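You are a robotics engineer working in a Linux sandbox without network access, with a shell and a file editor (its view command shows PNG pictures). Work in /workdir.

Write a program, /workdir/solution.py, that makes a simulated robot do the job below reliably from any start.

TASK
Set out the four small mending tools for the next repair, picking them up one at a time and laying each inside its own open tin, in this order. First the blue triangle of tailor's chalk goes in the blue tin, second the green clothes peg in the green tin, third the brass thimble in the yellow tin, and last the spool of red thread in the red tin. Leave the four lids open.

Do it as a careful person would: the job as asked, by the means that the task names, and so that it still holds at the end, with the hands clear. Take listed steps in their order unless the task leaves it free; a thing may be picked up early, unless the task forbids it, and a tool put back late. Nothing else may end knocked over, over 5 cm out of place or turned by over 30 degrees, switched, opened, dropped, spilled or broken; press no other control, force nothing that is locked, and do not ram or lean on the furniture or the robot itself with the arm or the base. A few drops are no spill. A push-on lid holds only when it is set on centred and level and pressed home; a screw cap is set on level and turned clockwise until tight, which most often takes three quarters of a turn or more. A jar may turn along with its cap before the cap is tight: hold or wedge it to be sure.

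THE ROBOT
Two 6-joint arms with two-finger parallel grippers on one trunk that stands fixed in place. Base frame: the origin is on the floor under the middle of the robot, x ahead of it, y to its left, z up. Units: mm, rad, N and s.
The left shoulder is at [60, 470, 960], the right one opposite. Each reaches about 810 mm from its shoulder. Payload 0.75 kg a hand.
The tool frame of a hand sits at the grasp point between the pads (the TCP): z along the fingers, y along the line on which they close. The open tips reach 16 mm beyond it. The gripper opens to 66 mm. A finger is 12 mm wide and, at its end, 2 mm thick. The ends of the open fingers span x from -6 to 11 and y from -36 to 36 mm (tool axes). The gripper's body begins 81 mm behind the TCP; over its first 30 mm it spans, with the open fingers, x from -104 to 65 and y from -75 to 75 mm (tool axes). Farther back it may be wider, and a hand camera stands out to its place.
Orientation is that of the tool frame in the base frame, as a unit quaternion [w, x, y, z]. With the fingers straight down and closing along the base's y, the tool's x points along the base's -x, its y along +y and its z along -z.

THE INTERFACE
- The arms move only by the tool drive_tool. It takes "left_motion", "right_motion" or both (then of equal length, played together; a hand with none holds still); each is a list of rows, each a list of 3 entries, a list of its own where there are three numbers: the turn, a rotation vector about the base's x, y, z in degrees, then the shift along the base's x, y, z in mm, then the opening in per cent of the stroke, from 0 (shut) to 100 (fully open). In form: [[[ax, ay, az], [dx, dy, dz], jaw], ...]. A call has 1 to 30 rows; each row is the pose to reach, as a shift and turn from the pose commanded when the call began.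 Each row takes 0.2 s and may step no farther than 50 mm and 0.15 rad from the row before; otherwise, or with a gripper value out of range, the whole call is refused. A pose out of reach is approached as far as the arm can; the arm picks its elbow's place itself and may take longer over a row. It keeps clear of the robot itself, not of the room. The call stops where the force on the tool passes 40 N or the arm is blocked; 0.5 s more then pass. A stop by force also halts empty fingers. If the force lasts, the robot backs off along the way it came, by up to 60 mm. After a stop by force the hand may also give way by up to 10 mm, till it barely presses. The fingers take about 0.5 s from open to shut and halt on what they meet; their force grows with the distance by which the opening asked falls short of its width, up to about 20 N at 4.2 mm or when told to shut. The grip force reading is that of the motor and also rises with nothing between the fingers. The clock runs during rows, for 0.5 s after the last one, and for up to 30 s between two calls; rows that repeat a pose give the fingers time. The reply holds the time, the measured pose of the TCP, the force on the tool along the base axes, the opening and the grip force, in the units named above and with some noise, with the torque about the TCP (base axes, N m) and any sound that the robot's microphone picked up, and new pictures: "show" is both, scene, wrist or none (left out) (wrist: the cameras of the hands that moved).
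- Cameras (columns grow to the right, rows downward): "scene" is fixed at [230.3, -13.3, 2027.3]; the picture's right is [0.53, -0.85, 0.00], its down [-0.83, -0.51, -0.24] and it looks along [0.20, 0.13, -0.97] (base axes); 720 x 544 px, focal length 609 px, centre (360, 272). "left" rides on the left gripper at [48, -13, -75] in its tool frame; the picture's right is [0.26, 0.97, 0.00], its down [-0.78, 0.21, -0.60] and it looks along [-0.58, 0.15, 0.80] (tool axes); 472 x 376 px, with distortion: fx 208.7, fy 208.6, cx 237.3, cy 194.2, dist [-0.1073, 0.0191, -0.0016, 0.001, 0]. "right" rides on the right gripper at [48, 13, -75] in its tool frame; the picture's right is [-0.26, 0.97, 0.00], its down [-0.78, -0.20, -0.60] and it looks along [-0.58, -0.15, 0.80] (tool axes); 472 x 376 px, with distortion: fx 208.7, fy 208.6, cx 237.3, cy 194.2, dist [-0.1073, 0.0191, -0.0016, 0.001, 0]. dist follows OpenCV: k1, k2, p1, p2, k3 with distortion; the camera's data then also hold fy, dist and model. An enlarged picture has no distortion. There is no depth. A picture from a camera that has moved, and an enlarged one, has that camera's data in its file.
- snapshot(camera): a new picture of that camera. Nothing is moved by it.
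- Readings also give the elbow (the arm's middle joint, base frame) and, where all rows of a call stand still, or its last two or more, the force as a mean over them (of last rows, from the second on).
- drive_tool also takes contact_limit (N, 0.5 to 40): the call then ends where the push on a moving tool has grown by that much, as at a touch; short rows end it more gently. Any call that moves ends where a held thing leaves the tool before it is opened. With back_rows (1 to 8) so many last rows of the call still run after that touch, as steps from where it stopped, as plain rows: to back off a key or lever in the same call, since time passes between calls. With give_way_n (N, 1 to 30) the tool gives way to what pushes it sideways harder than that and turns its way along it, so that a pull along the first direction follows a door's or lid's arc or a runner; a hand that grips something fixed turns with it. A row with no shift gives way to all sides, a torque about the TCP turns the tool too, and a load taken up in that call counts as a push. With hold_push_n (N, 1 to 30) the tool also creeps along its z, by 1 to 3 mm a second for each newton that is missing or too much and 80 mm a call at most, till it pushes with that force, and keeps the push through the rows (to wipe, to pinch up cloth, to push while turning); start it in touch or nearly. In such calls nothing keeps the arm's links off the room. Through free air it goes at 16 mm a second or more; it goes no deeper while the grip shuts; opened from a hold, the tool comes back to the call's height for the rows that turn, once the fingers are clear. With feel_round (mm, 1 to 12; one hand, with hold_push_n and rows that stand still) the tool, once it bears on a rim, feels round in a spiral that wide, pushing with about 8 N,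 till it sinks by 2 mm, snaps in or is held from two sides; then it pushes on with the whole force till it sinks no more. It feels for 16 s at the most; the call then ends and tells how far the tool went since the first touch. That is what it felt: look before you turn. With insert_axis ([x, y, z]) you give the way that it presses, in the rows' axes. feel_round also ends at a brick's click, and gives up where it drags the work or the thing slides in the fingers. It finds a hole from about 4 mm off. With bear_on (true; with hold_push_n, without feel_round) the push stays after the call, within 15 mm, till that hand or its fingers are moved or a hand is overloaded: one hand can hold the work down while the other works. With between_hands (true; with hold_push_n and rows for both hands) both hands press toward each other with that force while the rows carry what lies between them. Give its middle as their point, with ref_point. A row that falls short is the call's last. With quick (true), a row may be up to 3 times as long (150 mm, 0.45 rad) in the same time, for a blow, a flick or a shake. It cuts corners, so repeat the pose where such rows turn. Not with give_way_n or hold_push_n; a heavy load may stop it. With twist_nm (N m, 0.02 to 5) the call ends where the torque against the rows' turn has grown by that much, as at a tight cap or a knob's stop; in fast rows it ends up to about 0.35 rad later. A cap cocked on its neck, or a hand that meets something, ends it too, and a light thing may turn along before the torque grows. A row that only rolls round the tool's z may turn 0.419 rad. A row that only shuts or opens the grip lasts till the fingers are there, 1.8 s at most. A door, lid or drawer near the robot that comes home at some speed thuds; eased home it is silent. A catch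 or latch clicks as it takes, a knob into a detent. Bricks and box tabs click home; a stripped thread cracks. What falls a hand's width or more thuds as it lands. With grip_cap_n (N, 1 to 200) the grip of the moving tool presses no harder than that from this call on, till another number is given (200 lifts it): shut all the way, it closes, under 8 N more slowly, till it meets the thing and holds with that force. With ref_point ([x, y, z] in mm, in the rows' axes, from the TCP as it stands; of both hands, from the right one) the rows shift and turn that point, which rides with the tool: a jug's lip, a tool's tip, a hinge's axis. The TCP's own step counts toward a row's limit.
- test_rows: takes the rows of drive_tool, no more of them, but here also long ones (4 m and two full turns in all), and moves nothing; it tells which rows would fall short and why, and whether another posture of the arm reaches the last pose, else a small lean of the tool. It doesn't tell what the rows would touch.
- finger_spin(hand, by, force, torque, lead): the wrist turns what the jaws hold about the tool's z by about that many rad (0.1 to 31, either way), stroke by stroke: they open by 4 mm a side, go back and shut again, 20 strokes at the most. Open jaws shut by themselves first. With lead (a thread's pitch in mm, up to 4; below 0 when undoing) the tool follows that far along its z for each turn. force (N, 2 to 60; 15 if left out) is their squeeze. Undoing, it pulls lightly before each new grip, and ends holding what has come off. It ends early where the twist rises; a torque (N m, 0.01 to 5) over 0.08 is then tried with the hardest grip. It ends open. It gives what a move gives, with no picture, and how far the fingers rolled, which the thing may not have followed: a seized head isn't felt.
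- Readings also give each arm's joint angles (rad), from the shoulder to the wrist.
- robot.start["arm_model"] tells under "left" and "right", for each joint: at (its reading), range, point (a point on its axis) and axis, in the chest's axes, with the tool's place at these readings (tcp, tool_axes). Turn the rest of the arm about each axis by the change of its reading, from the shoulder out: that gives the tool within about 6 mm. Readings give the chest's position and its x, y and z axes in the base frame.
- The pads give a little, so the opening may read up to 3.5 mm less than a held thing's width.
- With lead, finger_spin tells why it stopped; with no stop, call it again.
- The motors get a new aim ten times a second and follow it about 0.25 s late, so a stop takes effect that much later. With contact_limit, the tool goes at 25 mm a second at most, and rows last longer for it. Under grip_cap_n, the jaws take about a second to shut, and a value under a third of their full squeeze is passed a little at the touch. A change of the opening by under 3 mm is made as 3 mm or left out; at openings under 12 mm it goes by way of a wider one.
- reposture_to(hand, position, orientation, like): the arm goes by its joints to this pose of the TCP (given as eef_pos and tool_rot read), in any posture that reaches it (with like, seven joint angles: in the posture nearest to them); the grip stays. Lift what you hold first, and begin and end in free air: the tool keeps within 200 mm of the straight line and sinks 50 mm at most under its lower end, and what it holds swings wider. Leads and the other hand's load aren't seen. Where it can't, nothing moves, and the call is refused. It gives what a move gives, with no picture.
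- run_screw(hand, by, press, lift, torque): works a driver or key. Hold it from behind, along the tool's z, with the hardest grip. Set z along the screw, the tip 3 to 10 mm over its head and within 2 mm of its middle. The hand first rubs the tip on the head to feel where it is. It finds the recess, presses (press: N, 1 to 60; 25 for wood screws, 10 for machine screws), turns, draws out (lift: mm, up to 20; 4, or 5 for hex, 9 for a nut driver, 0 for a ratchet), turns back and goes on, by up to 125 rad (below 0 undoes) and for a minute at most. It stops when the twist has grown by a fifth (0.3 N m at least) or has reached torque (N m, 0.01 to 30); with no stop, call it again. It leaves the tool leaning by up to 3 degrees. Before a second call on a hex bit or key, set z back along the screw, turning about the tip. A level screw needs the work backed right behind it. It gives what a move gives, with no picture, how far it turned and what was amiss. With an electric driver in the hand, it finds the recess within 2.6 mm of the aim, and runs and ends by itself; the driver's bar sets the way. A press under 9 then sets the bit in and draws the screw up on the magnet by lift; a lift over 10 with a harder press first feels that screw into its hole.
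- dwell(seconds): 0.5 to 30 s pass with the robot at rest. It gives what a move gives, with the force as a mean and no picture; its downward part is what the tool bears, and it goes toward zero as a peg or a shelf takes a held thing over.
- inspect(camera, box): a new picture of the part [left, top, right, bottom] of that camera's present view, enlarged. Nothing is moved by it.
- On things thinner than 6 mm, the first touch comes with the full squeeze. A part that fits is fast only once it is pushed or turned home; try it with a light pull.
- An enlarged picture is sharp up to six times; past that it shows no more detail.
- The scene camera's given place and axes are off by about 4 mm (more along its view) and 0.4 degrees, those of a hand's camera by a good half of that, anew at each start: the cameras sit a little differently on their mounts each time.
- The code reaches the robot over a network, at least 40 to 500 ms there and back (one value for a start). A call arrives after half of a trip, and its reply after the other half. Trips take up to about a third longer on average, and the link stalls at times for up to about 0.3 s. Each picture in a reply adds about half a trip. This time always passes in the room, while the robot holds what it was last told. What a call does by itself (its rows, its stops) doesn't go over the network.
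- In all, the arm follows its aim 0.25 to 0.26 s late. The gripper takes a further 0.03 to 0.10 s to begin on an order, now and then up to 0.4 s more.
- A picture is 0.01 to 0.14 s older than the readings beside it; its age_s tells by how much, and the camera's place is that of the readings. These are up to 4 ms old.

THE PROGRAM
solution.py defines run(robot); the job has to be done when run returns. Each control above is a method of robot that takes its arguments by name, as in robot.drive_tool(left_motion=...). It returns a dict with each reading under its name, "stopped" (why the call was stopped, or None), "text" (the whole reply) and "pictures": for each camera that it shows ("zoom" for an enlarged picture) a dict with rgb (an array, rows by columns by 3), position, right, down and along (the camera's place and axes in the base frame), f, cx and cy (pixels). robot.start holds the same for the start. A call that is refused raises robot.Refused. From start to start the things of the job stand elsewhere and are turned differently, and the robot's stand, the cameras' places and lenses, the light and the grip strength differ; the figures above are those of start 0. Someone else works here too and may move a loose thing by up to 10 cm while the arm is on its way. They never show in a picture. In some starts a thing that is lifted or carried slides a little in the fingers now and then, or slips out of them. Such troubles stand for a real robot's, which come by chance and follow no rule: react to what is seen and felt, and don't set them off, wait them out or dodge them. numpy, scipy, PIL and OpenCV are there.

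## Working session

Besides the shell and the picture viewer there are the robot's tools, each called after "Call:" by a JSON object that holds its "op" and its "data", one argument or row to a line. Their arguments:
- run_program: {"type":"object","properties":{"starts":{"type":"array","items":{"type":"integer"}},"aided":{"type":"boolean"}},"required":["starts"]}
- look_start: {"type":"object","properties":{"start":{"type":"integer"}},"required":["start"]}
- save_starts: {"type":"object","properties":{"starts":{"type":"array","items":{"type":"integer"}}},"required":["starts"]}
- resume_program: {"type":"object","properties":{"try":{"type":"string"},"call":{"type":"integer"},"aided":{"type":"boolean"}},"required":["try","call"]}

Start 0 reads:
t: 0.0
left_eef_pos: [257.0, 134.2, 1171.2]
left_tool_rot: [-0.002, 0.0, 1.0, 0.005]
left_force: [0.2, 0.1, -0.5]
left_moment: [0.01, 0.01, -0.02]
left_opening: 66.0
left_finger_force: 0.1
left_joint angles: [1.04, 0.211, 0.0, 0.911, -0.002, 2.032, 1.038]
left_elbow: [120.8, 365.0, 1241.0]
right_eef_pos: [300.2, -470.1, 1157.8]
right_tool_rot: [-0.004, 0.002, 1.0, -0.001]
right_force: [-0.5, 0.5, -0.2]
right_moment: [-0.02, -0.07, 0.0]
right_opening: 66.0
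right_finger_force: 0.0
right_joint angles: [0.0, -0.335, 0.0, 1.585, -0.002, 1.902, 0.002]
right_elbow: [17.9, -469.9, 1263.3]
chest position: [-0.0, -0.0, 960.1]
chest axes: [[1.0, 0.0, 0.0], [0.0, 1.0, 0.0], [0.0, 0.0, 1.0]]
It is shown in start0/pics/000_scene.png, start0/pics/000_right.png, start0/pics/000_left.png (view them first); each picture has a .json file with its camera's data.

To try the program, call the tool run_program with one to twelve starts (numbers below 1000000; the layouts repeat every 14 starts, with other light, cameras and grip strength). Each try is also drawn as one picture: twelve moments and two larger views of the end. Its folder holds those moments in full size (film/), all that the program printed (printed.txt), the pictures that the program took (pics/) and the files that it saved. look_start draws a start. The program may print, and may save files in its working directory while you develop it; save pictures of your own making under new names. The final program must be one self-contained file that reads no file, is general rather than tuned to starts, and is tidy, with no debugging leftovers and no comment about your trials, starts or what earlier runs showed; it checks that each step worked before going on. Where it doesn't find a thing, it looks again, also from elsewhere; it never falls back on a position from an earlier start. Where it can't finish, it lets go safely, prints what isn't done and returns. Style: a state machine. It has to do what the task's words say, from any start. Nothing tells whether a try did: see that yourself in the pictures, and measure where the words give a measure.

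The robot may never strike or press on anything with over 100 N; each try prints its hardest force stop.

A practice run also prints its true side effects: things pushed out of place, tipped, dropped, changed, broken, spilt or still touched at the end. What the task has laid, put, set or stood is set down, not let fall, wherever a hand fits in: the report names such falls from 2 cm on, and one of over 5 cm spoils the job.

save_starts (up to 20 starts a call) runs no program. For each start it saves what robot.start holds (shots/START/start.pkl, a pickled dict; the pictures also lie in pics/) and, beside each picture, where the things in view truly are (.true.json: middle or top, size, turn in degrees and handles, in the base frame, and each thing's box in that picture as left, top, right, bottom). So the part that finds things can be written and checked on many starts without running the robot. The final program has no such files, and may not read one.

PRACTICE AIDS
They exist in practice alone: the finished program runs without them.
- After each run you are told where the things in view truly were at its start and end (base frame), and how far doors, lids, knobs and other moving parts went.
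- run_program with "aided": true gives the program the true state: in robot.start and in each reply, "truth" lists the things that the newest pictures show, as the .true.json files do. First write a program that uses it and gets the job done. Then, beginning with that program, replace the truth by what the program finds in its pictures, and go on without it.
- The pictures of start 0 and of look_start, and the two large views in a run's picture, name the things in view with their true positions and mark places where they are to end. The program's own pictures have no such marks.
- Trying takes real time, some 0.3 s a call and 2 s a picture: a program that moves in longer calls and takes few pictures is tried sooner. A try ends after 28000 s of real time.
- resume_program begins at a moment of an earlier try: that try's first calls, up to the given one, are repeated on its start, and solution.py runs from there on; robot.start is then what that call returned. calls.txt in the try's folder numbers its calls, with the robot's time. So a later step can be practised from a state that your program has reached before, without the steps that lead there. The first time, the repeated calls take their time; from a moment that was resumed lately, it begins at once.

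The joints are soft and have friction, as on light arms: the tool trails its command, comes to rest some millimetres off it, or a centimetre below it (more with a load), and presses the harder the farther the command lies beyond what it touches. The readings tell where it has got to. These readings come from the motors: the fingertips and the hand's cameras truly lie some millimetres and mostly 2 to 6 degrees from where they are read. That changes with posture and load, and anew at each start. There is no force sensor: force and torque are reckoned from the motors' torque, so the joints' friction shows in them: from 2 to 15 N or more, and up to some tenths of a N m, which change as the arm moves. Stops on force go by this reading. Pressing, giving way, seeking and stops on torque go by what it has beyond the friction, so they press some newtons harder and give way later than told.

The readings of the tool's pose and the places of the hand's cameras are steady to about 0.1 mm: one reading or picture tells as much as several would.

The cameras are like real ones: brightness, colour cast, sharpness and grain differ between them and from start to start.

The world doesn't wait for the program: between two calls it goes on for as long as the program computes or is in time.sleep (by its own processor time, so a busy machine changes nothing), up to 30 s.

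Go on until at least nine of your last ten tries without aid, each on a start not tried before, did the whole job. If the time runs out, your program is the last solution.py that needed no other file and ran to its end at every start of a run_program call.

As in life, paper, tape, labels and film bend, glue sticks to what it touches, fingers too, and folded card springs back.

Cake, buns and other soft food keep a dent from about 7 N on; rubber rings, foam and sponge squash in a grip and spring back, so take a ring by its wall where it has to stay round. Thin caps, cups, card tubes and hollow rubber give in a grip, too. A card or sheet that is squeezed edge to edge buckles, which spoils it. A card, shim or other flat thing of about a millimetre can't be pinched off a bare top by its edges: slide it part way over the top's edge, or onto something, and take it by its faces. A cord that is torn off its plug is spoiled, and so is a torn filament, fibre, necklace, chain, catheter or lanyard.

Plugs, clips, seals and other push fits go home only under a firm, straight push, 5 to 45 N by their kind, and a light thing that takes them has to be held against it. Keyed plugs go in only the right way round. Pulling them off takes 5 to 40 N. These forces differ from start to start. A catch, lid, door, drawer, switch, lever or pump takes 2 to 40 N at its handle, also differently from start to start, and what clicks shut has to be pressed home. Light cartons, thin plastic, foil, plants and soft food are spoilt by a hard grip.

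```bash
cd /workdir; ls -laR . | head -50; cat start0/pics/*.json; nproc; python3 -c "import cv2, numpy, scipy; print(cv2.__version__, numpy.__version__, scipy.__version__)"
```

```text
.:
total 16
drwxr-xr-x  4 agent agent 4096 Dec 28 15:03 .
drwxr-xr-x 22 root  root  4096 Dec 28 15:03 ..
drwxr-xr-x  2 agent agent 4096 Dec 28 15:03 pics
drwxr-xr-x  3 agent agent 4096 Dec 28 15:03 start0

./pics:
total 8
drwxr-xr-x 2 agent agent 4096 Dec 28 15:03 .
drwxr-xr-x 4 agent agent 4096 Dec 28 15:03 ..

./start0:
total 12
drwxr-xr-x 3 agent agent 4096 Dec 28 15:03 .
drwxr-xr-x 4 agent agent 4096 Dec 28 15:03 ..
drwxr-xr-x 2 agent agent 4096 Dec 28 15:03 pics

./start0/pics:
total 1208
drwxr-xr-x 2 agent agent   4096 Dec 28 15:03 .
drwxr-xr-x 3 agent agent   4096 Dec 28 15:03 ..
-rw-r--r-- 1 agent agent    271 Jan  1  1970 000_left.json
-rw-r--r-- 1 agent agent 233652 Jan  1  1970 000_left.png
-rw-r--r-- 1 agent agent    273 Jan  1  1970 000_right.json
-rw-r--r-- 1 agent agent 298419 Jan  1  1970 000_right.png
-rw-r--r-- 1 agent agent    196 Jan  1  1970 000_scene.json
-rw-r--r-- 1 agent agent 678135 Jan  1  1970 000_scene.png
{"position": [209.6, 120.0, 1246.4], "right": [-0.257, 0.9663, 0.011], "down": [0.7777, 0.2001, 0.5959], "along": [0.5737, 0.1616, -0.803], "f": 208.7, "cx": 237.3, "cy": 194.2, "fy": 208.6, "dist": [-0.1073, 0.0191, -0.0016, 0.001, 0], "model": "radial", "age_s": 0.023}{"position": [252.8, -458.2, 1233.7], "right": [0.2571, 0.9664, -0.004], "down": [0.7804, -0.2052, 0.5908], "along": [0.57, -0.155, -0.8068], "f": 208.7, "cx": 237.3, "cy": 194.2, "fy": 208.6, "dist": [-0.1073, 0.0191, -0.0016, 0.001, 0], "model": "radial", "age_s": 0.041}{"position": [230.3, -13.3, 2027.3], "right": [0.5259, -0.8506, 0.0], "down": [-0.8258, -0.5106, -0.2393], "along": [0.2036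, 0.1259, -0.9709], "f": 608.7, "cx": 360.0, "cy": 272.0, "age_s": 0.106}2
4.12.0 2.3.5 1.16.1
```

View /workdir/start0/pics/000_scene.png

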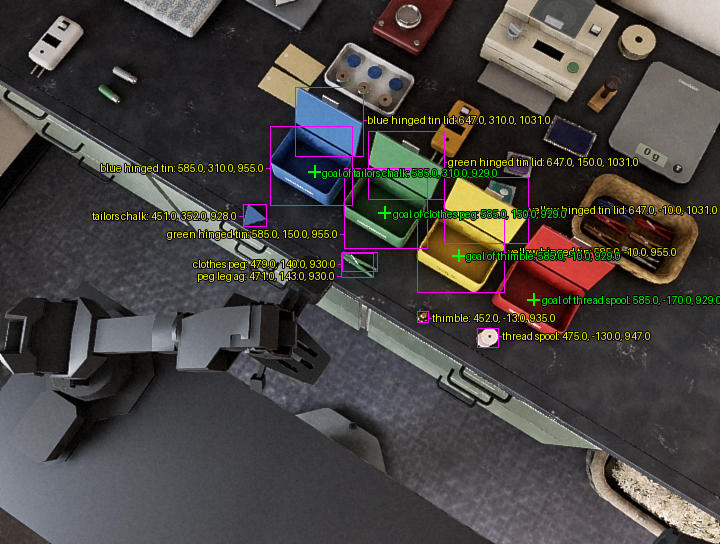

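View /workdir/start0/pics/000_right.png

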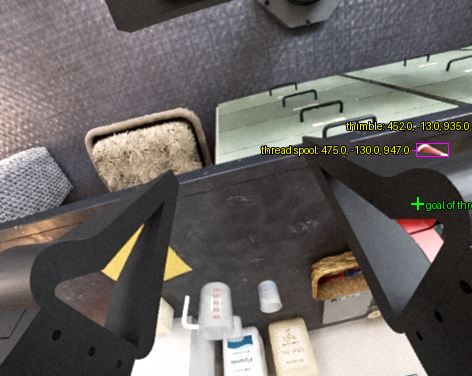

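View /workdir/start0/pics/000_left.png

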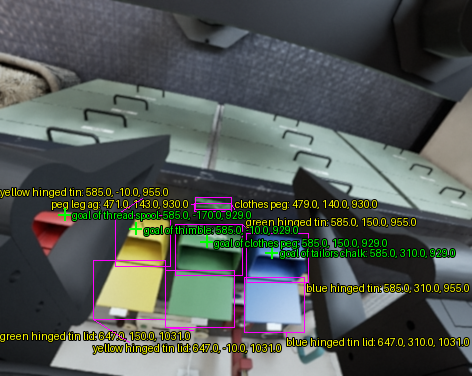

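Call:
{"op": "save_starts", "data": {
  "starts": [0,1,2,3,4,5,6,7,8,9,10,11,12,13,14,15,16,17,18,19]
}}

```text
shots/0: start.pkl, pics/000_scene.true.json, pics/000_right.true.json, pics/000_left.true.json
shots/1: start.pkl, pics/000_scene.true.json, pics/000_right.true.json, pics/000_left.true.json
shots/2: start.pkl, pics/000_scene.true.json, pics/000_right.true.json, pics/000_left.true.json
shots/3: start.pkl, pics/000_scene.true.json, pics/000_right.true.json, pics/000_left.true.json
shots/4: start.pkl, pics/000_scene.true.json, pics/000_right.true.json, pics/000_left.true.json
shots/5: start.pkl, pics/000_scene.true.json, pics/000_right.true.json, pics/000_left.true.json
shots/6: start.pkl, pics/000_scene.true.json, pics/000_right.true.json, pics/000_left.true.json
shots/7: start.pkl, pics/000_scene.true.json, pics/000_right.true.json, pics/000_left.true.json
shots/8: start.pkl, pics/000_scene.true.json, pics/000_right.true.json, pics/000_left.true.json
shots/9: start.pkl, pics/000_scene.true.json, pics/000_right.true.json, pics/000_left.true.json
shots/10: start.pkl, pics/000_scene.true.json, pics/000_right.true.json, pics/000_left.true.json
shots/11: start.pkl, pics/000_scene.true.json, pics/000_right.true.json, pics/000_left.true.json
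shots/12: start.pkl, pics/000_scene.true.json, pics/000_right.true.json, pics/000_left.true.json
shots/13: start.pkl, pics/000_scene.true.json, pics/000_right.true.json, pics/000_left.true.json
shots/14: start.pkl, pics/000_scene.true.json, pics/000_right.true.json, pics/000_left.true.json
shots/15: start.pkl, pics/000_scene.true.json, pics/000_right.true.json, pics/000_left.true.json
shots/16: start.pkl, pics/000_scene.true.json, pics/000_right.true.json, pics/000_left.true.json
shots/17: start.pkl, pics/000_scene.true.json, pics/000_right.true.json, pics/000_left.true.json
shots/18: start.pkl, pics/000_scene.true.json, pics/000_right.true.json, pics/000_left.true.json
shots/19: start.pkl, pics/000_scene.true.json, pics/000_right.true.json, pics/000_left.true.json
```

```bash
cd /workdir; ls shots shots/0 shots/0/pics; cat shots/0/pics/*scene*.true.json
```

```text
shots:
0
1
10
11
12
13
14
15
16
17
18
19
2
3
4
5
6
7
8
9

shots/0:
pics
start.pkl

shots/0/pics:
000_left.json
000_left.png
000_left.true.json
000_right.json
000_right.png
000_right.true.json
000_scene.json
000_scene.png
000_scene.true.json
{"time_s": 0.0, "things": [{"name": "tailors chalk", "centre": [451.0, 352.0, 928.0], "size": [44.0, 40.0, 7.0], "yaw": -160.0, "tilt": 0, "foot_top_z": [925.0, 932.0], "box": [243, 204, 266, 226]}, {"name": "blue hinged tin", "top": [585.0, 310.0, 929.0], "size": [120.0, 80.0], "yaw": -90.0}, {"name": "clothes peg", "centre": [479.0, 140.0, 930.0], "size": [72.0, 8.0, 10.0], "yaw": -90.0, "tilt": 0, "foot_top_z": [925.0, 935.0], "box": [342, 252, 377, 271]}, {"name": "green hinged tin", "top": [585.0, 150.0, 929.0], "size": [120.0, 80.0], "yaw": -90.0}, {"name": "thimble", "centre": [452.0, -13.0, 935.0], "size": [19.0, 19.0, 21.0], "yaw": -34.0, "tilt": 0, "foot_top_z":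 [925.0, 946.0], "box": [417, 311, 428, 322]}, {"name": "yellow hinged tin", "top": [585.0, -10.0, 929.0], "size": [120.0, 80.0], "yaw": -90.0}, {"name": "thread spool", "centre": [475.0, -130.0, 947.0], "size": [28.0, 27.0, 45.0], "yaw": -90.0, "tilt": 0, "foot_top_z": [925.0, 970.0], "box": [477, 328, 498, 347]}, {"name": "red hinged tin", "top": [585.0, -170.0, 929.0], "size": [120.0, 80.0], "yaw": -90.0}, {"name": "peg leg ag", "centre": [471.0, 143.0, 930.0], "handles": [[467.0, 112.0, 930.0]], "moves": "turns", "axis": [0.0, 0.0, 1.0], "pivot": [475.0, 142.0, 930.0], "now": -0.0, "shut_open": [0.0, 17.0], "box": [341, 253, 373, 277]}, {"name": "green hinged tin", "centre": [585.0, 150.0, 955.0], "size": [130.0, 90.0, 60.0], "yaw": -90.0, "tilt": 0, "foot_top_z": [925.0, 985.0], "box": [344, 168, 427, 248]}, {"name": "green hinged tin lid", "centre": [647.0, 150.0, 1031.0], "handles": [[660.0, 150.0, 1083.0]], "moves": "turns", "axis": [0.0, 1.0, 0.0], "pivot": [632.0, 150.0, 985.0], "now": 105.0, "shut_open": [0.0, 105.0], "box": [368, 131, 444, 199]}, {"name": "yellow hinged tin", "centre": [585.0, -10.0, 955.0], "size": [130.0, 90.0, 60.0], "yaw": -90.0, "tilt": 0, "foot_top_z": [925.0, 985.0], "box": [417, 211, 504, 292]}, {"name": "blue hinged tin", "centre": [585.0, 310.0, 955.0], "size": [130.0, 90.0, 60.0], "yaw": -90.0, "tilt": 0, "foot_top_z": [925.0, 985.0], "box": [270, 126, 352, 205]}, {"name": "yellow hinged tin lid", "centre": [647.0, -10.0, 1031.0], "handles": [[660.0, -10.0, 1083.0]], "moves": "turns", "axis": [0.0, 1.0, 0.0], "pivot": [632.0, -10.0, 985.0], "now": 105.0, "shut_open": [0.0, 105.0], "box": [444, 177, 528, 243]}, {"name": "blue hinged tin lid", "centre": [647.0, 310.0, 1031.0], "handles": [[660.0, 310.0, 1083.0]], "moves": "turns", "axis":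 [0.0, 1.0, 0.0], "pivot": [632.0, 310.0, 985.0], "now": 105.0, "shut_open": [0.0, 105.0], "box": [295, 87, 363, 156]}]}
```

```bash
cd /workdir; cat > summ.py <<'E'
import json,pickle,sys
for s in map(int,sys.argv[1:]):
    st=pickle.load(open(f'shots/{s}/start.pkl','rb'))
    p=st['pictures']['scene']
    print('==',s,'cam',p['position'],p['right'],p['along'],p['f'],p['rgb'].shape,'L',st['left_eef_pos'],'R',st['right_eef_pos'],st['chest position'])
    seen=set()
    for c in ('scene','left','right'):
      for t in json.load(open(f'shots/{s}/pics/000_{c}.true.json'))['things']:
        if 'top' in t or 'lid' in t['name'] or t['name'] in seen: continue
        seen.add(t['name'])
        print('   ',c[0],t['name'],t['centre'],t.get('size'),t.get('yaw'),t.get('tilt'),t.get('foot_top_z'))
E
python3 summ.py $(seq 0 15)
python3 - <<'E'
import pickle
st=pickle.load(open('/workdir/shots/0/start.pkl','rb'))
for k,v in st.items():
    if k!='pictures': print(k,':',v)
print({k:(v if k!='rgb' else v.shape) for k,v in st['pictures']['left'].items()})
E
```

```text
== 0 cam [ 230.3  -13.3 2027.3] [ 0.5259 -0.8506  0.    ] [ 0.2036  0.1259 -0.9709] 608.7 (544, 720, 3) L [257.0, 134.2, 1171.2] R [300.2, -470.1, 1157.8] [-0.0, -0.0, 960.1]
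    s tailors chalk [451.0, 352.0, 928.0] [44.0, 40.0, 7.0] -160.0 0 [925.0, 932.0]
    s clothes peg [479.0, 140.0, 930.0] [72.0, 8.0, 10.0] -90.0 0 [925.0, 935.0]
    s thimble [452.0, -13.0, 935.0] [19.0, 19.0, 21.0] -34.0 0 [925.0, 946.0]
    s thread spool [475.0, -130.0, 947.0] [28.0, 27.0, 45.0] -90.0 0 [925.0, 970.0]
    s peg leg ag [471.0, 143.0, 930.0] None None None None
    s green hinged tin [585.0, 150.0, 955.0] [130.0, 90.0, 60.0] -90.0 0 [925.0, 985.0]
    s yellow hinged tin [585.0, -10.0, 955.0] [130.0, 90.0, 60.0] -90.0 0 [925.0, 985.0]
    s blue hinged tin [585.0, 310.0, 955.0] [130.0, 90.0, 60.0] -90.0 0 [925.0, 985.0]
== 1 cam [ 318.   404.8 2017.6] [-0.9997 -0.0241  0.    ] [ 0.0106 -0.4375 -0.8991] 747.3 (544, 720, 3) L [300.5, 470.3, 1168.5] R [299.0, -292.8, 1173.1] [-0.2, 0.0, 959.9]
    s tailors chalk [377.0, 45.0, 928.0] [44.0, 40.0, 7.0] 148.0 0 [925.0, 932.0]
    s clothes peg [388.0, -55.0, 930.0] [72.0, 8.0, 10.0] 44.0 0 [925.0, 935.0]
    s thimble [375.0, -200.0, 935.0] [19.0, 19.0, 21.0] -90.0 0 [925.0, 946.0]
    s thread spool [375.0, -330.0, 947.0] [28.0, 27.0, 45.0] -90.0 0 [925.0, 970.0]
    s rechargeable cell [411.0, 541.0, 932.0] [51.0, 14.0, 14.0] -96.0 15 [923.0, 940.0]
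    s red hinged tin [485.0, -370.0, 955.0] [130.0, 90.0, 60.0] -90.0 0 [925.0, 985.0]
    s yellow hinged tin [485.0, -210.0, 955.0] [130.0, 90.0, 60.0] -90.0 0 [925.0, 985.0]
    s peg leg ag [392.0, -63.0, 930.0] None None None None
    s leak alarm [433.0, 700.0, 938.0] [52.0, 134.0, 26.0] -90.0 0 [925.0, 951.0]
== 2 cam [ 515.1  205.4 2057.9] [-0.805   0.5933  0.    ] [-0.1494 -0.2027 -0.9678] 747.3 (544, 720, 3) L [300.8, 469.8, 1168.1] R [260.7, -127.2, 1172.1] [-0.0, 0.1, 960.1]
    s tailors chalk [401.0, 179.0, 928.0] [44.0, 40.0, 7.0] 148.0 0 [925.0, 932.0]
    s clothes peg [439.0, -3.0, 930.0] [72.0, 8.0, 10.0] 82.0 0 [925.0, 935.0]
    s thimble [425.0, -150.0, 935.0] [19.0, 19.0, 21.0] -90.0 0 [925.0, 946.0]
    s thread spool [425.0, -280.0, 947.0] [28.0, 27.0, 45.0] -90.0 0 [925.0, 970.0]
    s rechargeable cell [461.0, 591.0, 932.0] [51.0, 14.0, 14.0] -96.0 15 [923.0, 940.0]
    s peg leg ag [447.0, -8.0, 930.0] None None None None
    s yellow hinged tin [535.0, -160.0, 955.0] [130.0, 90.0, 60.0] -90.0 0 [925.0, 985.0]
    s green hinged tin [535.0, 0.0, 955.0] [130.0, 90.0, 60.0] -90.0 0 [925.0, 985.0]
    s red hinged tin [535.0, -320.0, 955.0] [130.0, 90.0, 60.0] -90.0 0 [925.0, 985.0]
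== 3 cam [ 280.1  217.  1963.9] [-0.96    0.2798  0.    ] [-0.0574 -0.197  -0.9787] 620.1 (544, 720, 3) L [268.5, 111.1, 1171.0] R [263.6, -121.5, 1172.2] [0.2, -0.0, 960.1]
    s tailors chalk [295.0, 253.0, 928.0] [44.0, 40.0, 7.0] 160.0 0 [925.0, 932.0]
    s clothes peg [306.0, 90.0, 930.0] [72.0, 8.0, 10.0] -173.0 0 [925.0, 935.0]
    s thimble [325.0, -50.0, 935.0] [19.0, 19.0, 21.0] -90.0 0 [925.0, 946.0]
    s thread spool [325.0, -180.0, 947.0] [28.0, 27.0, 45.0] -90.0 0 [925.0, 970.0]
    s peg leg ag [307.0, 98.0, 930.0] None None None None
    s green hinged tin [435.0, 100.0, 955.0] [130.0, 90.0, 60.0] -90.0 0 [925.0, 985.0]
    s yellow hinged tin [435.0, -60.0, 955.0] [130.0, 90.0, 60.0] -90.0 0 [925.0, 985.0]
    s red hinged tin [435.0, -220.0, 955.0] [130.0, 90.0, 60.0] -90.0 0 [925.0, 985.0]
== 4 cam [ 517.3 -163.  1988.6] [0.6643 0.7475 0.    ] [-0.2348  0.2086 -0.9494] 711.8 (544, 720, 3) L [267.1, 113.8, 1171.5] R [300.4, -470.3, 1158.2] [-0.1, 0.1, 959.9]
    s tailors chalk [322.0, 177.0, 928.0] [44.0, 40.0, 7.0] -76.0 0 [925.0, 932.0]
    s clothes peg [314.0, 92.0, 930.0] [72.0, 8.0, 10.0] -154.0 0 [925.0, 935.0]
    s thimble [325.0, -50.0, 935.0] [19.0, 19.0, 21.0] -90.0 0 [925.0, 946.0]
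    s thread spool [325.0, -180.0, 947.0] [28.0, 27.0, 45.0] -90.0 0 [925.0, 970.0]
    s peg leg ag [313.0, 101.0, 930.0] None None None None
    s green hinged tin [435.0, 100.0, 955.0] [130.0, 90.0, 60.0] -90.0 0 [925.0, 985.0]
    s blue hinged tin [435.0, 260.0, 955.0] [130.0, 90.0, 60.0] -90.0 0 [925.0, 985.0]
    s yellow hinged tin [435.0, -60.0, 955.0] [130.0, 90.0, 60.0] -90.0 0 [925.0, 985.0]
== 5 cam [ 469.9   71.3 2037.1] [-0.2375  0.9714  0.    ] [-0.2423 -0.0592 -0.9684] 747.3 (544, 720, 3) L [300.6, 470.3, 1169.5] R [268.3, -111.8, 1171.5] [0.0, 0.0, 960.0]
    s tailors chalk [337.0, 298.0, 928.0] [44.0, 40.0, 7.0] 133.0 0 [925.0, 932.0]
    s clothes peg [329.0, 40.0, 930.0] [72.0, 8.0, 10.0] -90.0 0 [925.0, 935.0]
    s thimble [325.0, -100.0, 935.0] [19.0, 19.0, 21.0] -90.0 0 [925.0, 946.0]
    s thread spool [325.0, -230.0, 947.0] [28.0, 27.0, 45.0] -90.0 0 [925.0, 970.0]
    s yellow hinged tin [435.0, -110.0, 955.0] [130.0, 90.0, 60.0] -90.0 0 [925.0, 985.0]
    s peg leg ag [321.0, 43.0, 930.0] None None None None
    s rechargeable cell [361.0, 641.0, 932.0] [51.0, 14.0, 14.0] -96.0 15 [923.0, 940.0]
    s red hinged tin [435.0, -270.0, 955.0] [130.0, 90.0, 60.0] -90.0 0 [925.0, 985.0]
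    s green hinged tin [435.0, 50.0, 955.0] [130.0, 90.0, 60.0] -90.0 0 [925.0, 985.0]
== 6 cam [ 407.2  -92.1 2058.6] [0.4333 0.9013 0.    ] [-0.1329  0.0639 -0.9891] 665.0 (544, 720, 3) L [300.7, 470.4, 1168.3] R [292.7, -199.7, 1172.6] [-0.2, -0.1, 960.1]
    s tailors chalk [332.0, 200.0, 928.0] [44.0, 40.0, 7.0] -85.0 0 [925.0, 932.0]
    s clothes peg [342.0, -4.0, 930.0] [72.0, 8.0, 10.0] 74.0 0 [925.0, 935.0]
    s thimble [325.0, -150.0, 935.0] [19.0, 19.0, 21.0] -90.0 0 [925.0, 946.0]
    s thread spool [325.0, -280.0, 947.0] [28.0, 27.0, 45.0] -90.0 0 [925.0, 970.0]
    s yellow hinged tin [435.0, -160.0, 955.0] [130.0, 90.0, 60.0] -90.0 0 [925.0, 985.0]
    s rechargeable cell [361.0, 591.0, 932.0] [51.0, 14.0, 14.0] -96.0 15 [923.0, 940.0]
    s red hinged tin [435.0, -320.0, 955.0] [130.0, 90.0, 60.0] -90.0 0 [925.0, 985.0]
    s peg leg ag [349.0, -9.0, 930.0] None None None None
== 7 cam [ 144.9   47.8 2039.7] [-0.2317 -0.9728  0.    ] [ 0.163  -0.0388 -0.9859] 747.3 (544, 720, 3) L [300.7, 470.1, 1168.2] R [263.3, -122.6, 1171.3] [0.0, -0.1, 960.0]
    s tailors chalk [375.0, 198.0, 928.0] [44.0, 40.0, 7.0] 124.0 0 [925.0, 932.0]
    s clothes peg [379.0, 40.0, 930.0] [72.0, 8.0, 10.0] -90.0 0 [925.0, 935.0]
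    s thimble [375.0, -100.0, 935.0] [19.0, 19.0, 21.0] -90.0 0 [925.0, 946.0]
    s thread spool [388.0, -228.0, 947.0] [28.0, 27.0, 45.0] 119.0 0 [925.0, 970.0]
    s peg leg ag [371.0, 43.0, 930.0] None None None None
    s yellow hinged tin [485.0, -110.0, 955.0] [130.0, 90.0, 60.0] -90.0 0 [925.0, 985.0]
    s rechargeable cell [461.0, 641.0, 932.0] [51.0, 14.0, 14.0] -89.0 15 [923.0, 940.0]
    s red hinged tin [485.0, -270.0, 955.0] [130.0, 90.0, 60.0] -90.0 0 [925.0, 985.0]
    s green hinged tin [485.0, 50.0, 955.0] [130.0, 90.0, 60.0] -90.0 0 [925.0, 985.0]
== 8 cam [ 523.   132.4 2037.7] [-0.522  0.853  0.   ] [-0.2333 -0.1428 -0.9619] 734.7 (544, 720, 3) L [300.7, 470.3, 1169.8] R [307.6, -177.2, 1172.2] [-0.0, 0.0, 960.0]
    s tailors chalk [398.0, 251.0, 928.0] [44.0, 40.0, 7.0] -108.0 0 [925.0, 932.0]
    s clothes peg [379.0, 40.0, 930.0] [72.0, 8.0, 10.0] -90.0 0 [925.0, 935.0]
    s thimble [347.0, -116.0, 935.0] [19.0, 19.0, 21.0] 3.0 0 [925.0, 946.0]
    s thread spool [375.0, -230.0, 947.0] [28.0, 27.0, 45.0] -90.0 0 [925.0, 970.0]
    s yellow hinged tin [485.0, -110.0, 955.0] [130.0, 90.0, 60.0] -90.0 0 [925.0, 985.0]
    s red hinged tin [485.0, -270.0, 955.0] [130.0, 90.0, 60.0] -90.0 0 [925.0, 985.0]
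    s rechargeable cell [411.0, 641.0, 932.0] [51.0, 14.0, 14.0] -96.0 15 [923.0, 940.0]
    s peg leg ag [371.0, 43.0, 930.0] None None None None
== 9 cam [ 161.7   81.7 1980.1] [-0.7151 -0.699   0.    ] [ 0.071  -0.0726 -0.9948] 629.2 (544, 720, 3) L [275.7, 94.2, 1171.3] R [266.2, -115.2, 1171.3] [-0.0, 0.0, 960.1]
    s tailors chalk [239.0, 150.0, 928.0] [44.0, 40.0, 7.0] 169.0 0 [925.0, 932.0]
    s clothes peg [279.0, 40.0, 930.0] [72.0, 8.0, 10.0] -90.0 0 [925.0, 935.0]
    s thimble [275.0, -100.0, 935.0] [19.0, 19.0, 21.0] -90.0 0 [925.0, 946.0]
    s thread spool [284.0, -227.0, 947.0] [28.0, 27.0, 45.0] -168.0 0 [925.0, 970.0]
    s peg leg ag [271.0, 43.0, 930.0] None None None None
    s yellow hinged tin [385.0, -110.0, 955.0] [130.0, 90.0, 60.0] -90.0 0 [925.0, 985.0]
    s green hinged tin [385.0, 50.0, 955.0] [130.0, 90.0, 60.0] -90.0 0 [925.0, 985.0]
    s blue hinged tin [385.0, 210.0, 955.0] [130.0, 90.0, 60.0] -90.0 0 [925.0, 985.0]
== 10 cam [2.4540e+02 1.2000e+00 1.9898e+03] [ 0.3076 -0.9515  0.    ] [ 0.0839  0.0271 -0.9961] 655.8 (544, 720, 3) L [273.9, 96.4, 1171.5] R [261.3, -125.5, 1171.8] [-0.0, 0.1, 960.2]
    s tailors chalk [366.0, 266.0, 928.0] [44.0, 40.0, 7.0] -50.0 0 [925.0, 932.0]
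    s clothes peg [367.0, 40.0, 930.0] [72.0, 8.0, 10.0] -86.0 0 [925.0, 935.0]
    s thimble [375.0, -100.0, 935.0] [19.0, 19.0, 21.0] -90.0 0 [925.0, 946.0]
    s thread spool [375.0, -230.0, 947.0] [28.0, 27.0, 45.0] -90.0 0 [925.0, 970.0]
    s peg leg ag [359.0, 43.0, 930.0] None None None None
    s green hinged tin [485.0, 50.0, 955.0] [130.0, 90.0, 60.0] -90.0 0 [925.0, 985.0]
    s yellow hinged tin [485.0, -110.0, 955.0] [130.0, 90.0, 60.0] -90.0 0 [925.0, 985.0]
    s blue hinged tin [485.0, 210.0, 955.0] [130.0, 90.0, 60.0] -90.0 0 [925.0, 985.0]
== 11 cam [ 105.4 -367.4 1956.1] [ 0.9235 -0.3836  0.    ] [ 0.1882  0.453  -0.8714] 654.4 (544, 720, 3) L [305.6, 180.3, 1171.7] R [300.6, -470.2, 1158.3] [-0.2, -0.1, 959.9]
    s tailors chalk [335.0, 331.0, 928.0] [44.0, 40.0, 7.0] 66.0 0 [925.0, 932.0]
    s clothes peg [303.0, 93.0, 930.0] [72.0, 8.0, 10.0] 87.0 0 [925.0, 935.0]
    s thimble [325.0, -50.0, 935.0] [19.0, 19.0, 21.0] -90.0 0 [925.0, 946.0]
    s thread spool [325.0, -180.0, 947.0] [28.0, 27.0, 45.0] -90.0 0 [925.0, 970.0]
    s peg leg ag [311.0, 90.0, 930.0] None None None None
    s green hinged tin [435.0, 100.0, 955.0] [130.0, 90.0, 60.0] -90.0 0 [925.0, 985.0]
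    s blue hinged tin [435.0, 260.0, 955.0] [130.0, 90.0, 60.0] -90.0 0 [925.0, 985.0]
    s red hinged tin [435.0, -220.0, 955.0] [130.0, 90.0, 60.0] -90.0 0 [925.0, 985.0]
== 12 cam [ 441.    72.6 2066.9] [-0.3849  0.923   0.    ] [-0.2071 -0.0864 -0.9745] 747.3 (544, 720, 3) L [300.8, 469.6, 1165.6] R [256.5, -134.0, 1172.0] [-0.1, -0.1, 960.2]
    s tailors chalk [336.0, 256.0, 928.0] [44.0, 40.0, 7.0] -110.0 0 [925.0, 932.0]
    s clothes peg [299.0, -8.0, 930.0] [72.0, 8.0, 10.0] 119.0 0 [925.0, 935.0]
    s thimble [325.0, -150.0, 935.0] [19.0, 19.0, 21.0] -90.0 0 [925.0, 946.0]
    s thread spool [325.0, -280.0, 947.0] [28.0, 27.0, 45.0] -90.0 0 [925.0, 970.0]
    s rechargeable cell [361.0, 591.0, 932.0] [51.0, 14.0, 14.0] -96.0 15 [923.0, 940.0]
    s peg leg ag [308.0, -7.0, 930.0] None None None None
    s yellow hinged tin [435.0, -160.0, 955.0] [130.0, 90.0, 60.0] -90.0 0 [925.0, 985.0]
    s green hinged tin [435.0, 0.0, 955.0] [130.0, 90.0, 60.0] -90.0 0 [925.0, 985.0]
== 13 cam [ 445.2  214.5 1942.5] [-0.6798  0.7334  0.    ] [-0.2209 -0.2048 -0.9536] 610.0 (544, 720, 3) L [308.4, 175.1, 1172.3] R [272.4, -101.3, 1171.5] [-0.2, 0.2, 959.9]
    s tailors chalk [347.0, 297.0, 928.0] [44.0, 40.0, 7.0] -69.0 0 [925.0, 932.0]
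    s clothes peg [329.0, 90.0, 930.0] [72.0, 8.0, 10.0] -90.0 0 [925.0, 935.0]
    s thimble [325.0, -50.0, 935.0] [19.0, 19.0, 21.0] -90.0 0 [925.0, 946.0]
    s thread spool [325.0, -180.0, 947.0] [28.0, 27.0, 45.0] -90.0 0 [925.0, 970.0]
    s peg leg ag [321.0, 93.0, 930.0] None None None None
    s green hinged tin [435.0, 100.0, 955.0] [130.0, 90.0, 60.0] -90.0 0 [925.0, 985.0]
    s blue hinged tin [435.0, 260.0, 955.0] [130.0, 90.0, 60.0] -90.0 0 [925.0, 985.0]
    s yellow hinged tin [435.0, -60.0, 955.0] [130.0, 90.0, 60.0] -90.0 0 [925.0, 985.0]
== 14 cam [ 592.8  -57.8 2028.3] [0.1742 0.9847 0.    ] [-0.1834  0.0324 -0.9825] 570.3 (544, 720, 3) L [286.7, 208.6, 1171.6] R [300.2, -470.2, 1158.0] [0.1, -0.1, 960.1]
    s tailors chalk [451.0, 352.0, 928.0] [44.0, 40.0, 7.0] -160.0 0 [925.0, 932.0]
    s clothes peg [479.0, 140.0, 930.0] [72.0, 8.0, 10.0] -90.0 0 [925.0, 935.0]
    s thimble [452.0, -13.0, 935.0] [19.0, 19.0, 21.0] -34.0 0 [925.0, 946.0]
    s thread spool [475.0, -130.0, 947.0] [28.0, 27.0, 45.0] -90.0 0 [925.0, 970.0]
    s peg leg ag [471.0, 143.0, 930.0] None None None None
    s green hinged tin [585.0, 150.0, 955.0] [130.0, 90.0, 60.0] -90.0 0 [925.0, 985.0]
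    s blue hinged tin [585.0, 310.0, 955.0] [130.0, 90.0, 60.0] -90.0 0 [925.0, 985.0]
    s yellow hinged tin [585.0, -10.0, 955.0] [130.0, 90.0, 60.0] -90.0 0 [925.0, 985.0]
== 15 cam [ 127.2  345.1 2018.2] [-0.8959 -0.4443  0.    ] [ 0.2019 -0.4071 -0.8908] 747.3 (544, 720, 3) L [300.6, 470.1, 1157.9] R [302.2, -289.9, 1203.1] [0.1, 0.0, 960.1]
    s tailors chalk [377.0, 45.0, 928.0] [44.0, 40.0, 7.0] 148.0 0 [925.0, 932.0]
    s clothes peg [388.0, -55.0, 930.0] [72.0, 8.0, 10.0] 44.0 0 [925.0, 935.0]
    s thimble [375.0, -200.0, 935.0] [19.0, 19.0, 21.0] -90.0 0 [925.0, 946.0]
    s thread spool [375.0, -330.0, 947.0] [28.0, 27.0, 45.0] -90.0 0 [925.0, 970.0]
    s rechargeable cell [411.0, 541.0, 932.0] [51.0, 14.0, 14.0] -96.0 15 [923.0, 940.0]
    s red hinged tin [485.0, -370.0, 955.0] [130.0, 90.0, 60.0] -90.0 0 [925.0, 985.0]
    s yellow hinged tin [485.0, -210.0, 955.0] [130.0, 90.0, 60.0] -90.0 0 [925.0, 985.0]
    s leak alarm [433.0, 700.0, 938.0] [52.0, 134.0, 26.0] -90.0 0 [925.0, 951.0]
    s peg leg ag [392.0, -63.0, 930.0] None None None None
stopped : None
text : t: 0.0
left_eef_pos: [257.0, 134.2, 1171.2]
left_tool_rot: [-0.002, 0.0, 1.0, 0.005]
left_force: [0.2, 0.1, -0.5]
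left_moment: [0.01, 0.01, -0.02]
left_opening: 66.0
left_finger_force: 0.1
left_joint angles: [1.04, 0.211, 0.0, 0.911, -0.002, 2.032, 1.038]
left_elbow: [120.8, 365.0, 1241.0]
right_eef_pos: [300.2, -470.1, 1157.8]
right_tool_rot: [-0.004, 0.002, 1.0, -0.001]
right_force: [-0.5, 0.5, -0.2]
right_moment: [-0.02, -0.07, 0.0]
right_opening: 66.0
right_finger_force: 0.0
right_joint angles: [0.0, -0.335, 0.0, 1.585, -0.002, 1.902, 0.002]
right_elbow: [17.9, -469.9, 1263.3]
chest position: [-0.0, -0.0, 960.1]
chest axes: [[1.0, 0.0, 0.0], [0.0, 1.0, 0.0], [0.0, 0.0, 1.0]]
t : 0.0
left_eef_pos : [257.0, 134.2, 1171.2]
left_tool_rot : [-0.002, 0.0, 1.0, 0.005]
left_force : [0.2, 0.1, -0.5]
left_moment : [0.01, 0.01, -0.02]
left_opening : 66.0
left_finger_force : 0.1
left_joint angles : [1.04, 0.211, 0.0, 0.911, -0.002, 2.032, 1.038]
left_elbow : [120.8, 365.0, 1241.0]
right_eef_pos : [300.2, -470.1, 1157.8]
right_tool_rot : [-0.004, 0.002, 1.0, -0.001]
right_force : [-0.5, 0.5, -0.2]
right_moment : [-0.02, -0.07, 0.0]
right_opening : 66.0
right_finger_force : 0.0
right_joint angles : [0.0, -0.335, 0.0, 1.585, -0.002, 1.902, 0.002]
right_elbow : [17.9, -469.9, 1263.3]
chest position : [-0.0, -0.0, 960.1]
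chest axes : [[1.0, 0.0, 0.0], [0.0, 1.0, 0.0], [0.0, 0.0, 1.0]]
arm_model : {'left': {'at': [1.04057, 0.21153, 0.0, 0.91036, -0.00087, 2.03104, 1.03882], 'range': [[-3.05433, 3.05433], [-1.81514, 1.22173], [0.0, 0.0], [0.03491, 3.10669], [-3.05433, 3.05433], [-1.8326, 2.19911], [-3.05433, 3.05433]], 'point': [[60.0, 470.0, -48.0], [60.0, 470.0, 0.0], [60.0, 470.0, 0.0], [121.3, 365.4, 280.8], [212.5, 210.0, 367.6], [258.0, 132.3, 411.0], [257.5, 133.3, 306.2]], 'axis': [[0.0, 0.0, -1.0], [0.8627, 0.5058, 0.0], [0.0, 0.0, 0.0], [0.8627, 0.5058, 0.0], [-0.4557, 0.7772, -0.4339], [0.8624, 0.5061, 0.0008], [0.005, -0.0102, 0.9999]], 'slides': [False, False, False, False, False, False, False], 'tcp': [257.1, 134.3, 211.2], 'tool_axes': [[-1.0, 0.0004, 0.0043], [0.0004, 0.9999, 0.0102], [-0.0042, 0.0102, -0.9999]]}, 'right': {'at': [0.0007, -0.33528, 0.0, 1.58476, -0.00209, 1.90189, 0.00192], 'range': [[-3.05433, 3.05433], [-1.81514, 1.22173], [0.0, 0.0], [0.03491, 3.10669], [-3.05433, 3.05433], [-1.8326, 2.19911], [-3.05433, 3.05433]], 'point': [[60.0, -470.0, -48.1], [60.0, -470.0, 0.0], [60.0, -470.0, 0.0], [17.5, -470.0, 302.9], [207.3, -469.9, 366.0], [302.2, -469.8, 397.6], [301.2, -470.0, 292.9]], 'axis': [[0.0, 0.0, 1.0], [-0.0008, 1.0, 0.0], [0.0, 0.0, 0.0], [-0.0008, 1.0, 0.0], [0.9489, 0.0007, 0.3157], [-0.0001, 1.0, -0.002], [-0.0099, -0.002, -1.0]], 'slides': [False, False, False, False, False, False, False], 'tcp': [300.3, -470.2, 197.9], 'tool_axes': [[-1.0, 0.0027, 0.0091], [0.0026, 1.0, -0.002], [-0.0091, -0.002, -1.0]]}}
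{'position': array([ 209.6,  120. , 1246.4]), 'right': array([-0.257 ,  0.9663,  0.011 ]), 'down': array([0.7777, 0.2001, 0.5959]), 'along': array([ 0.5737,  0.1616, -0.803 ]), 'f': 208.7, 'cx': 237.3, 'cy': 194.2, 'fy': 208.6, 'dist': array([-0.1073,  0.0191, -0.0016,  0.001 ,  0.    ]), 'model': 'radial', 'age_s': 0.023, 'rgb': (376, 472, 3)}
```

```bash
cd /workdir; mkdir -p v; python3 - <<'E'
import cv2,numpy as np
for k in range(0,16,4):
    ims=[cv2.imread(f'shots/{s}/pics/000_scene.png') for s in range(k,k+4)]
    ims=[cv2.resize(i,(720,544)) for i in ims]
    cv2.imwrite(f'v/m{k}.png',np.vstack([np.hstack(ims[:2]),np.hstack(ims[2:])]))
E
```

```text
(no output)
```

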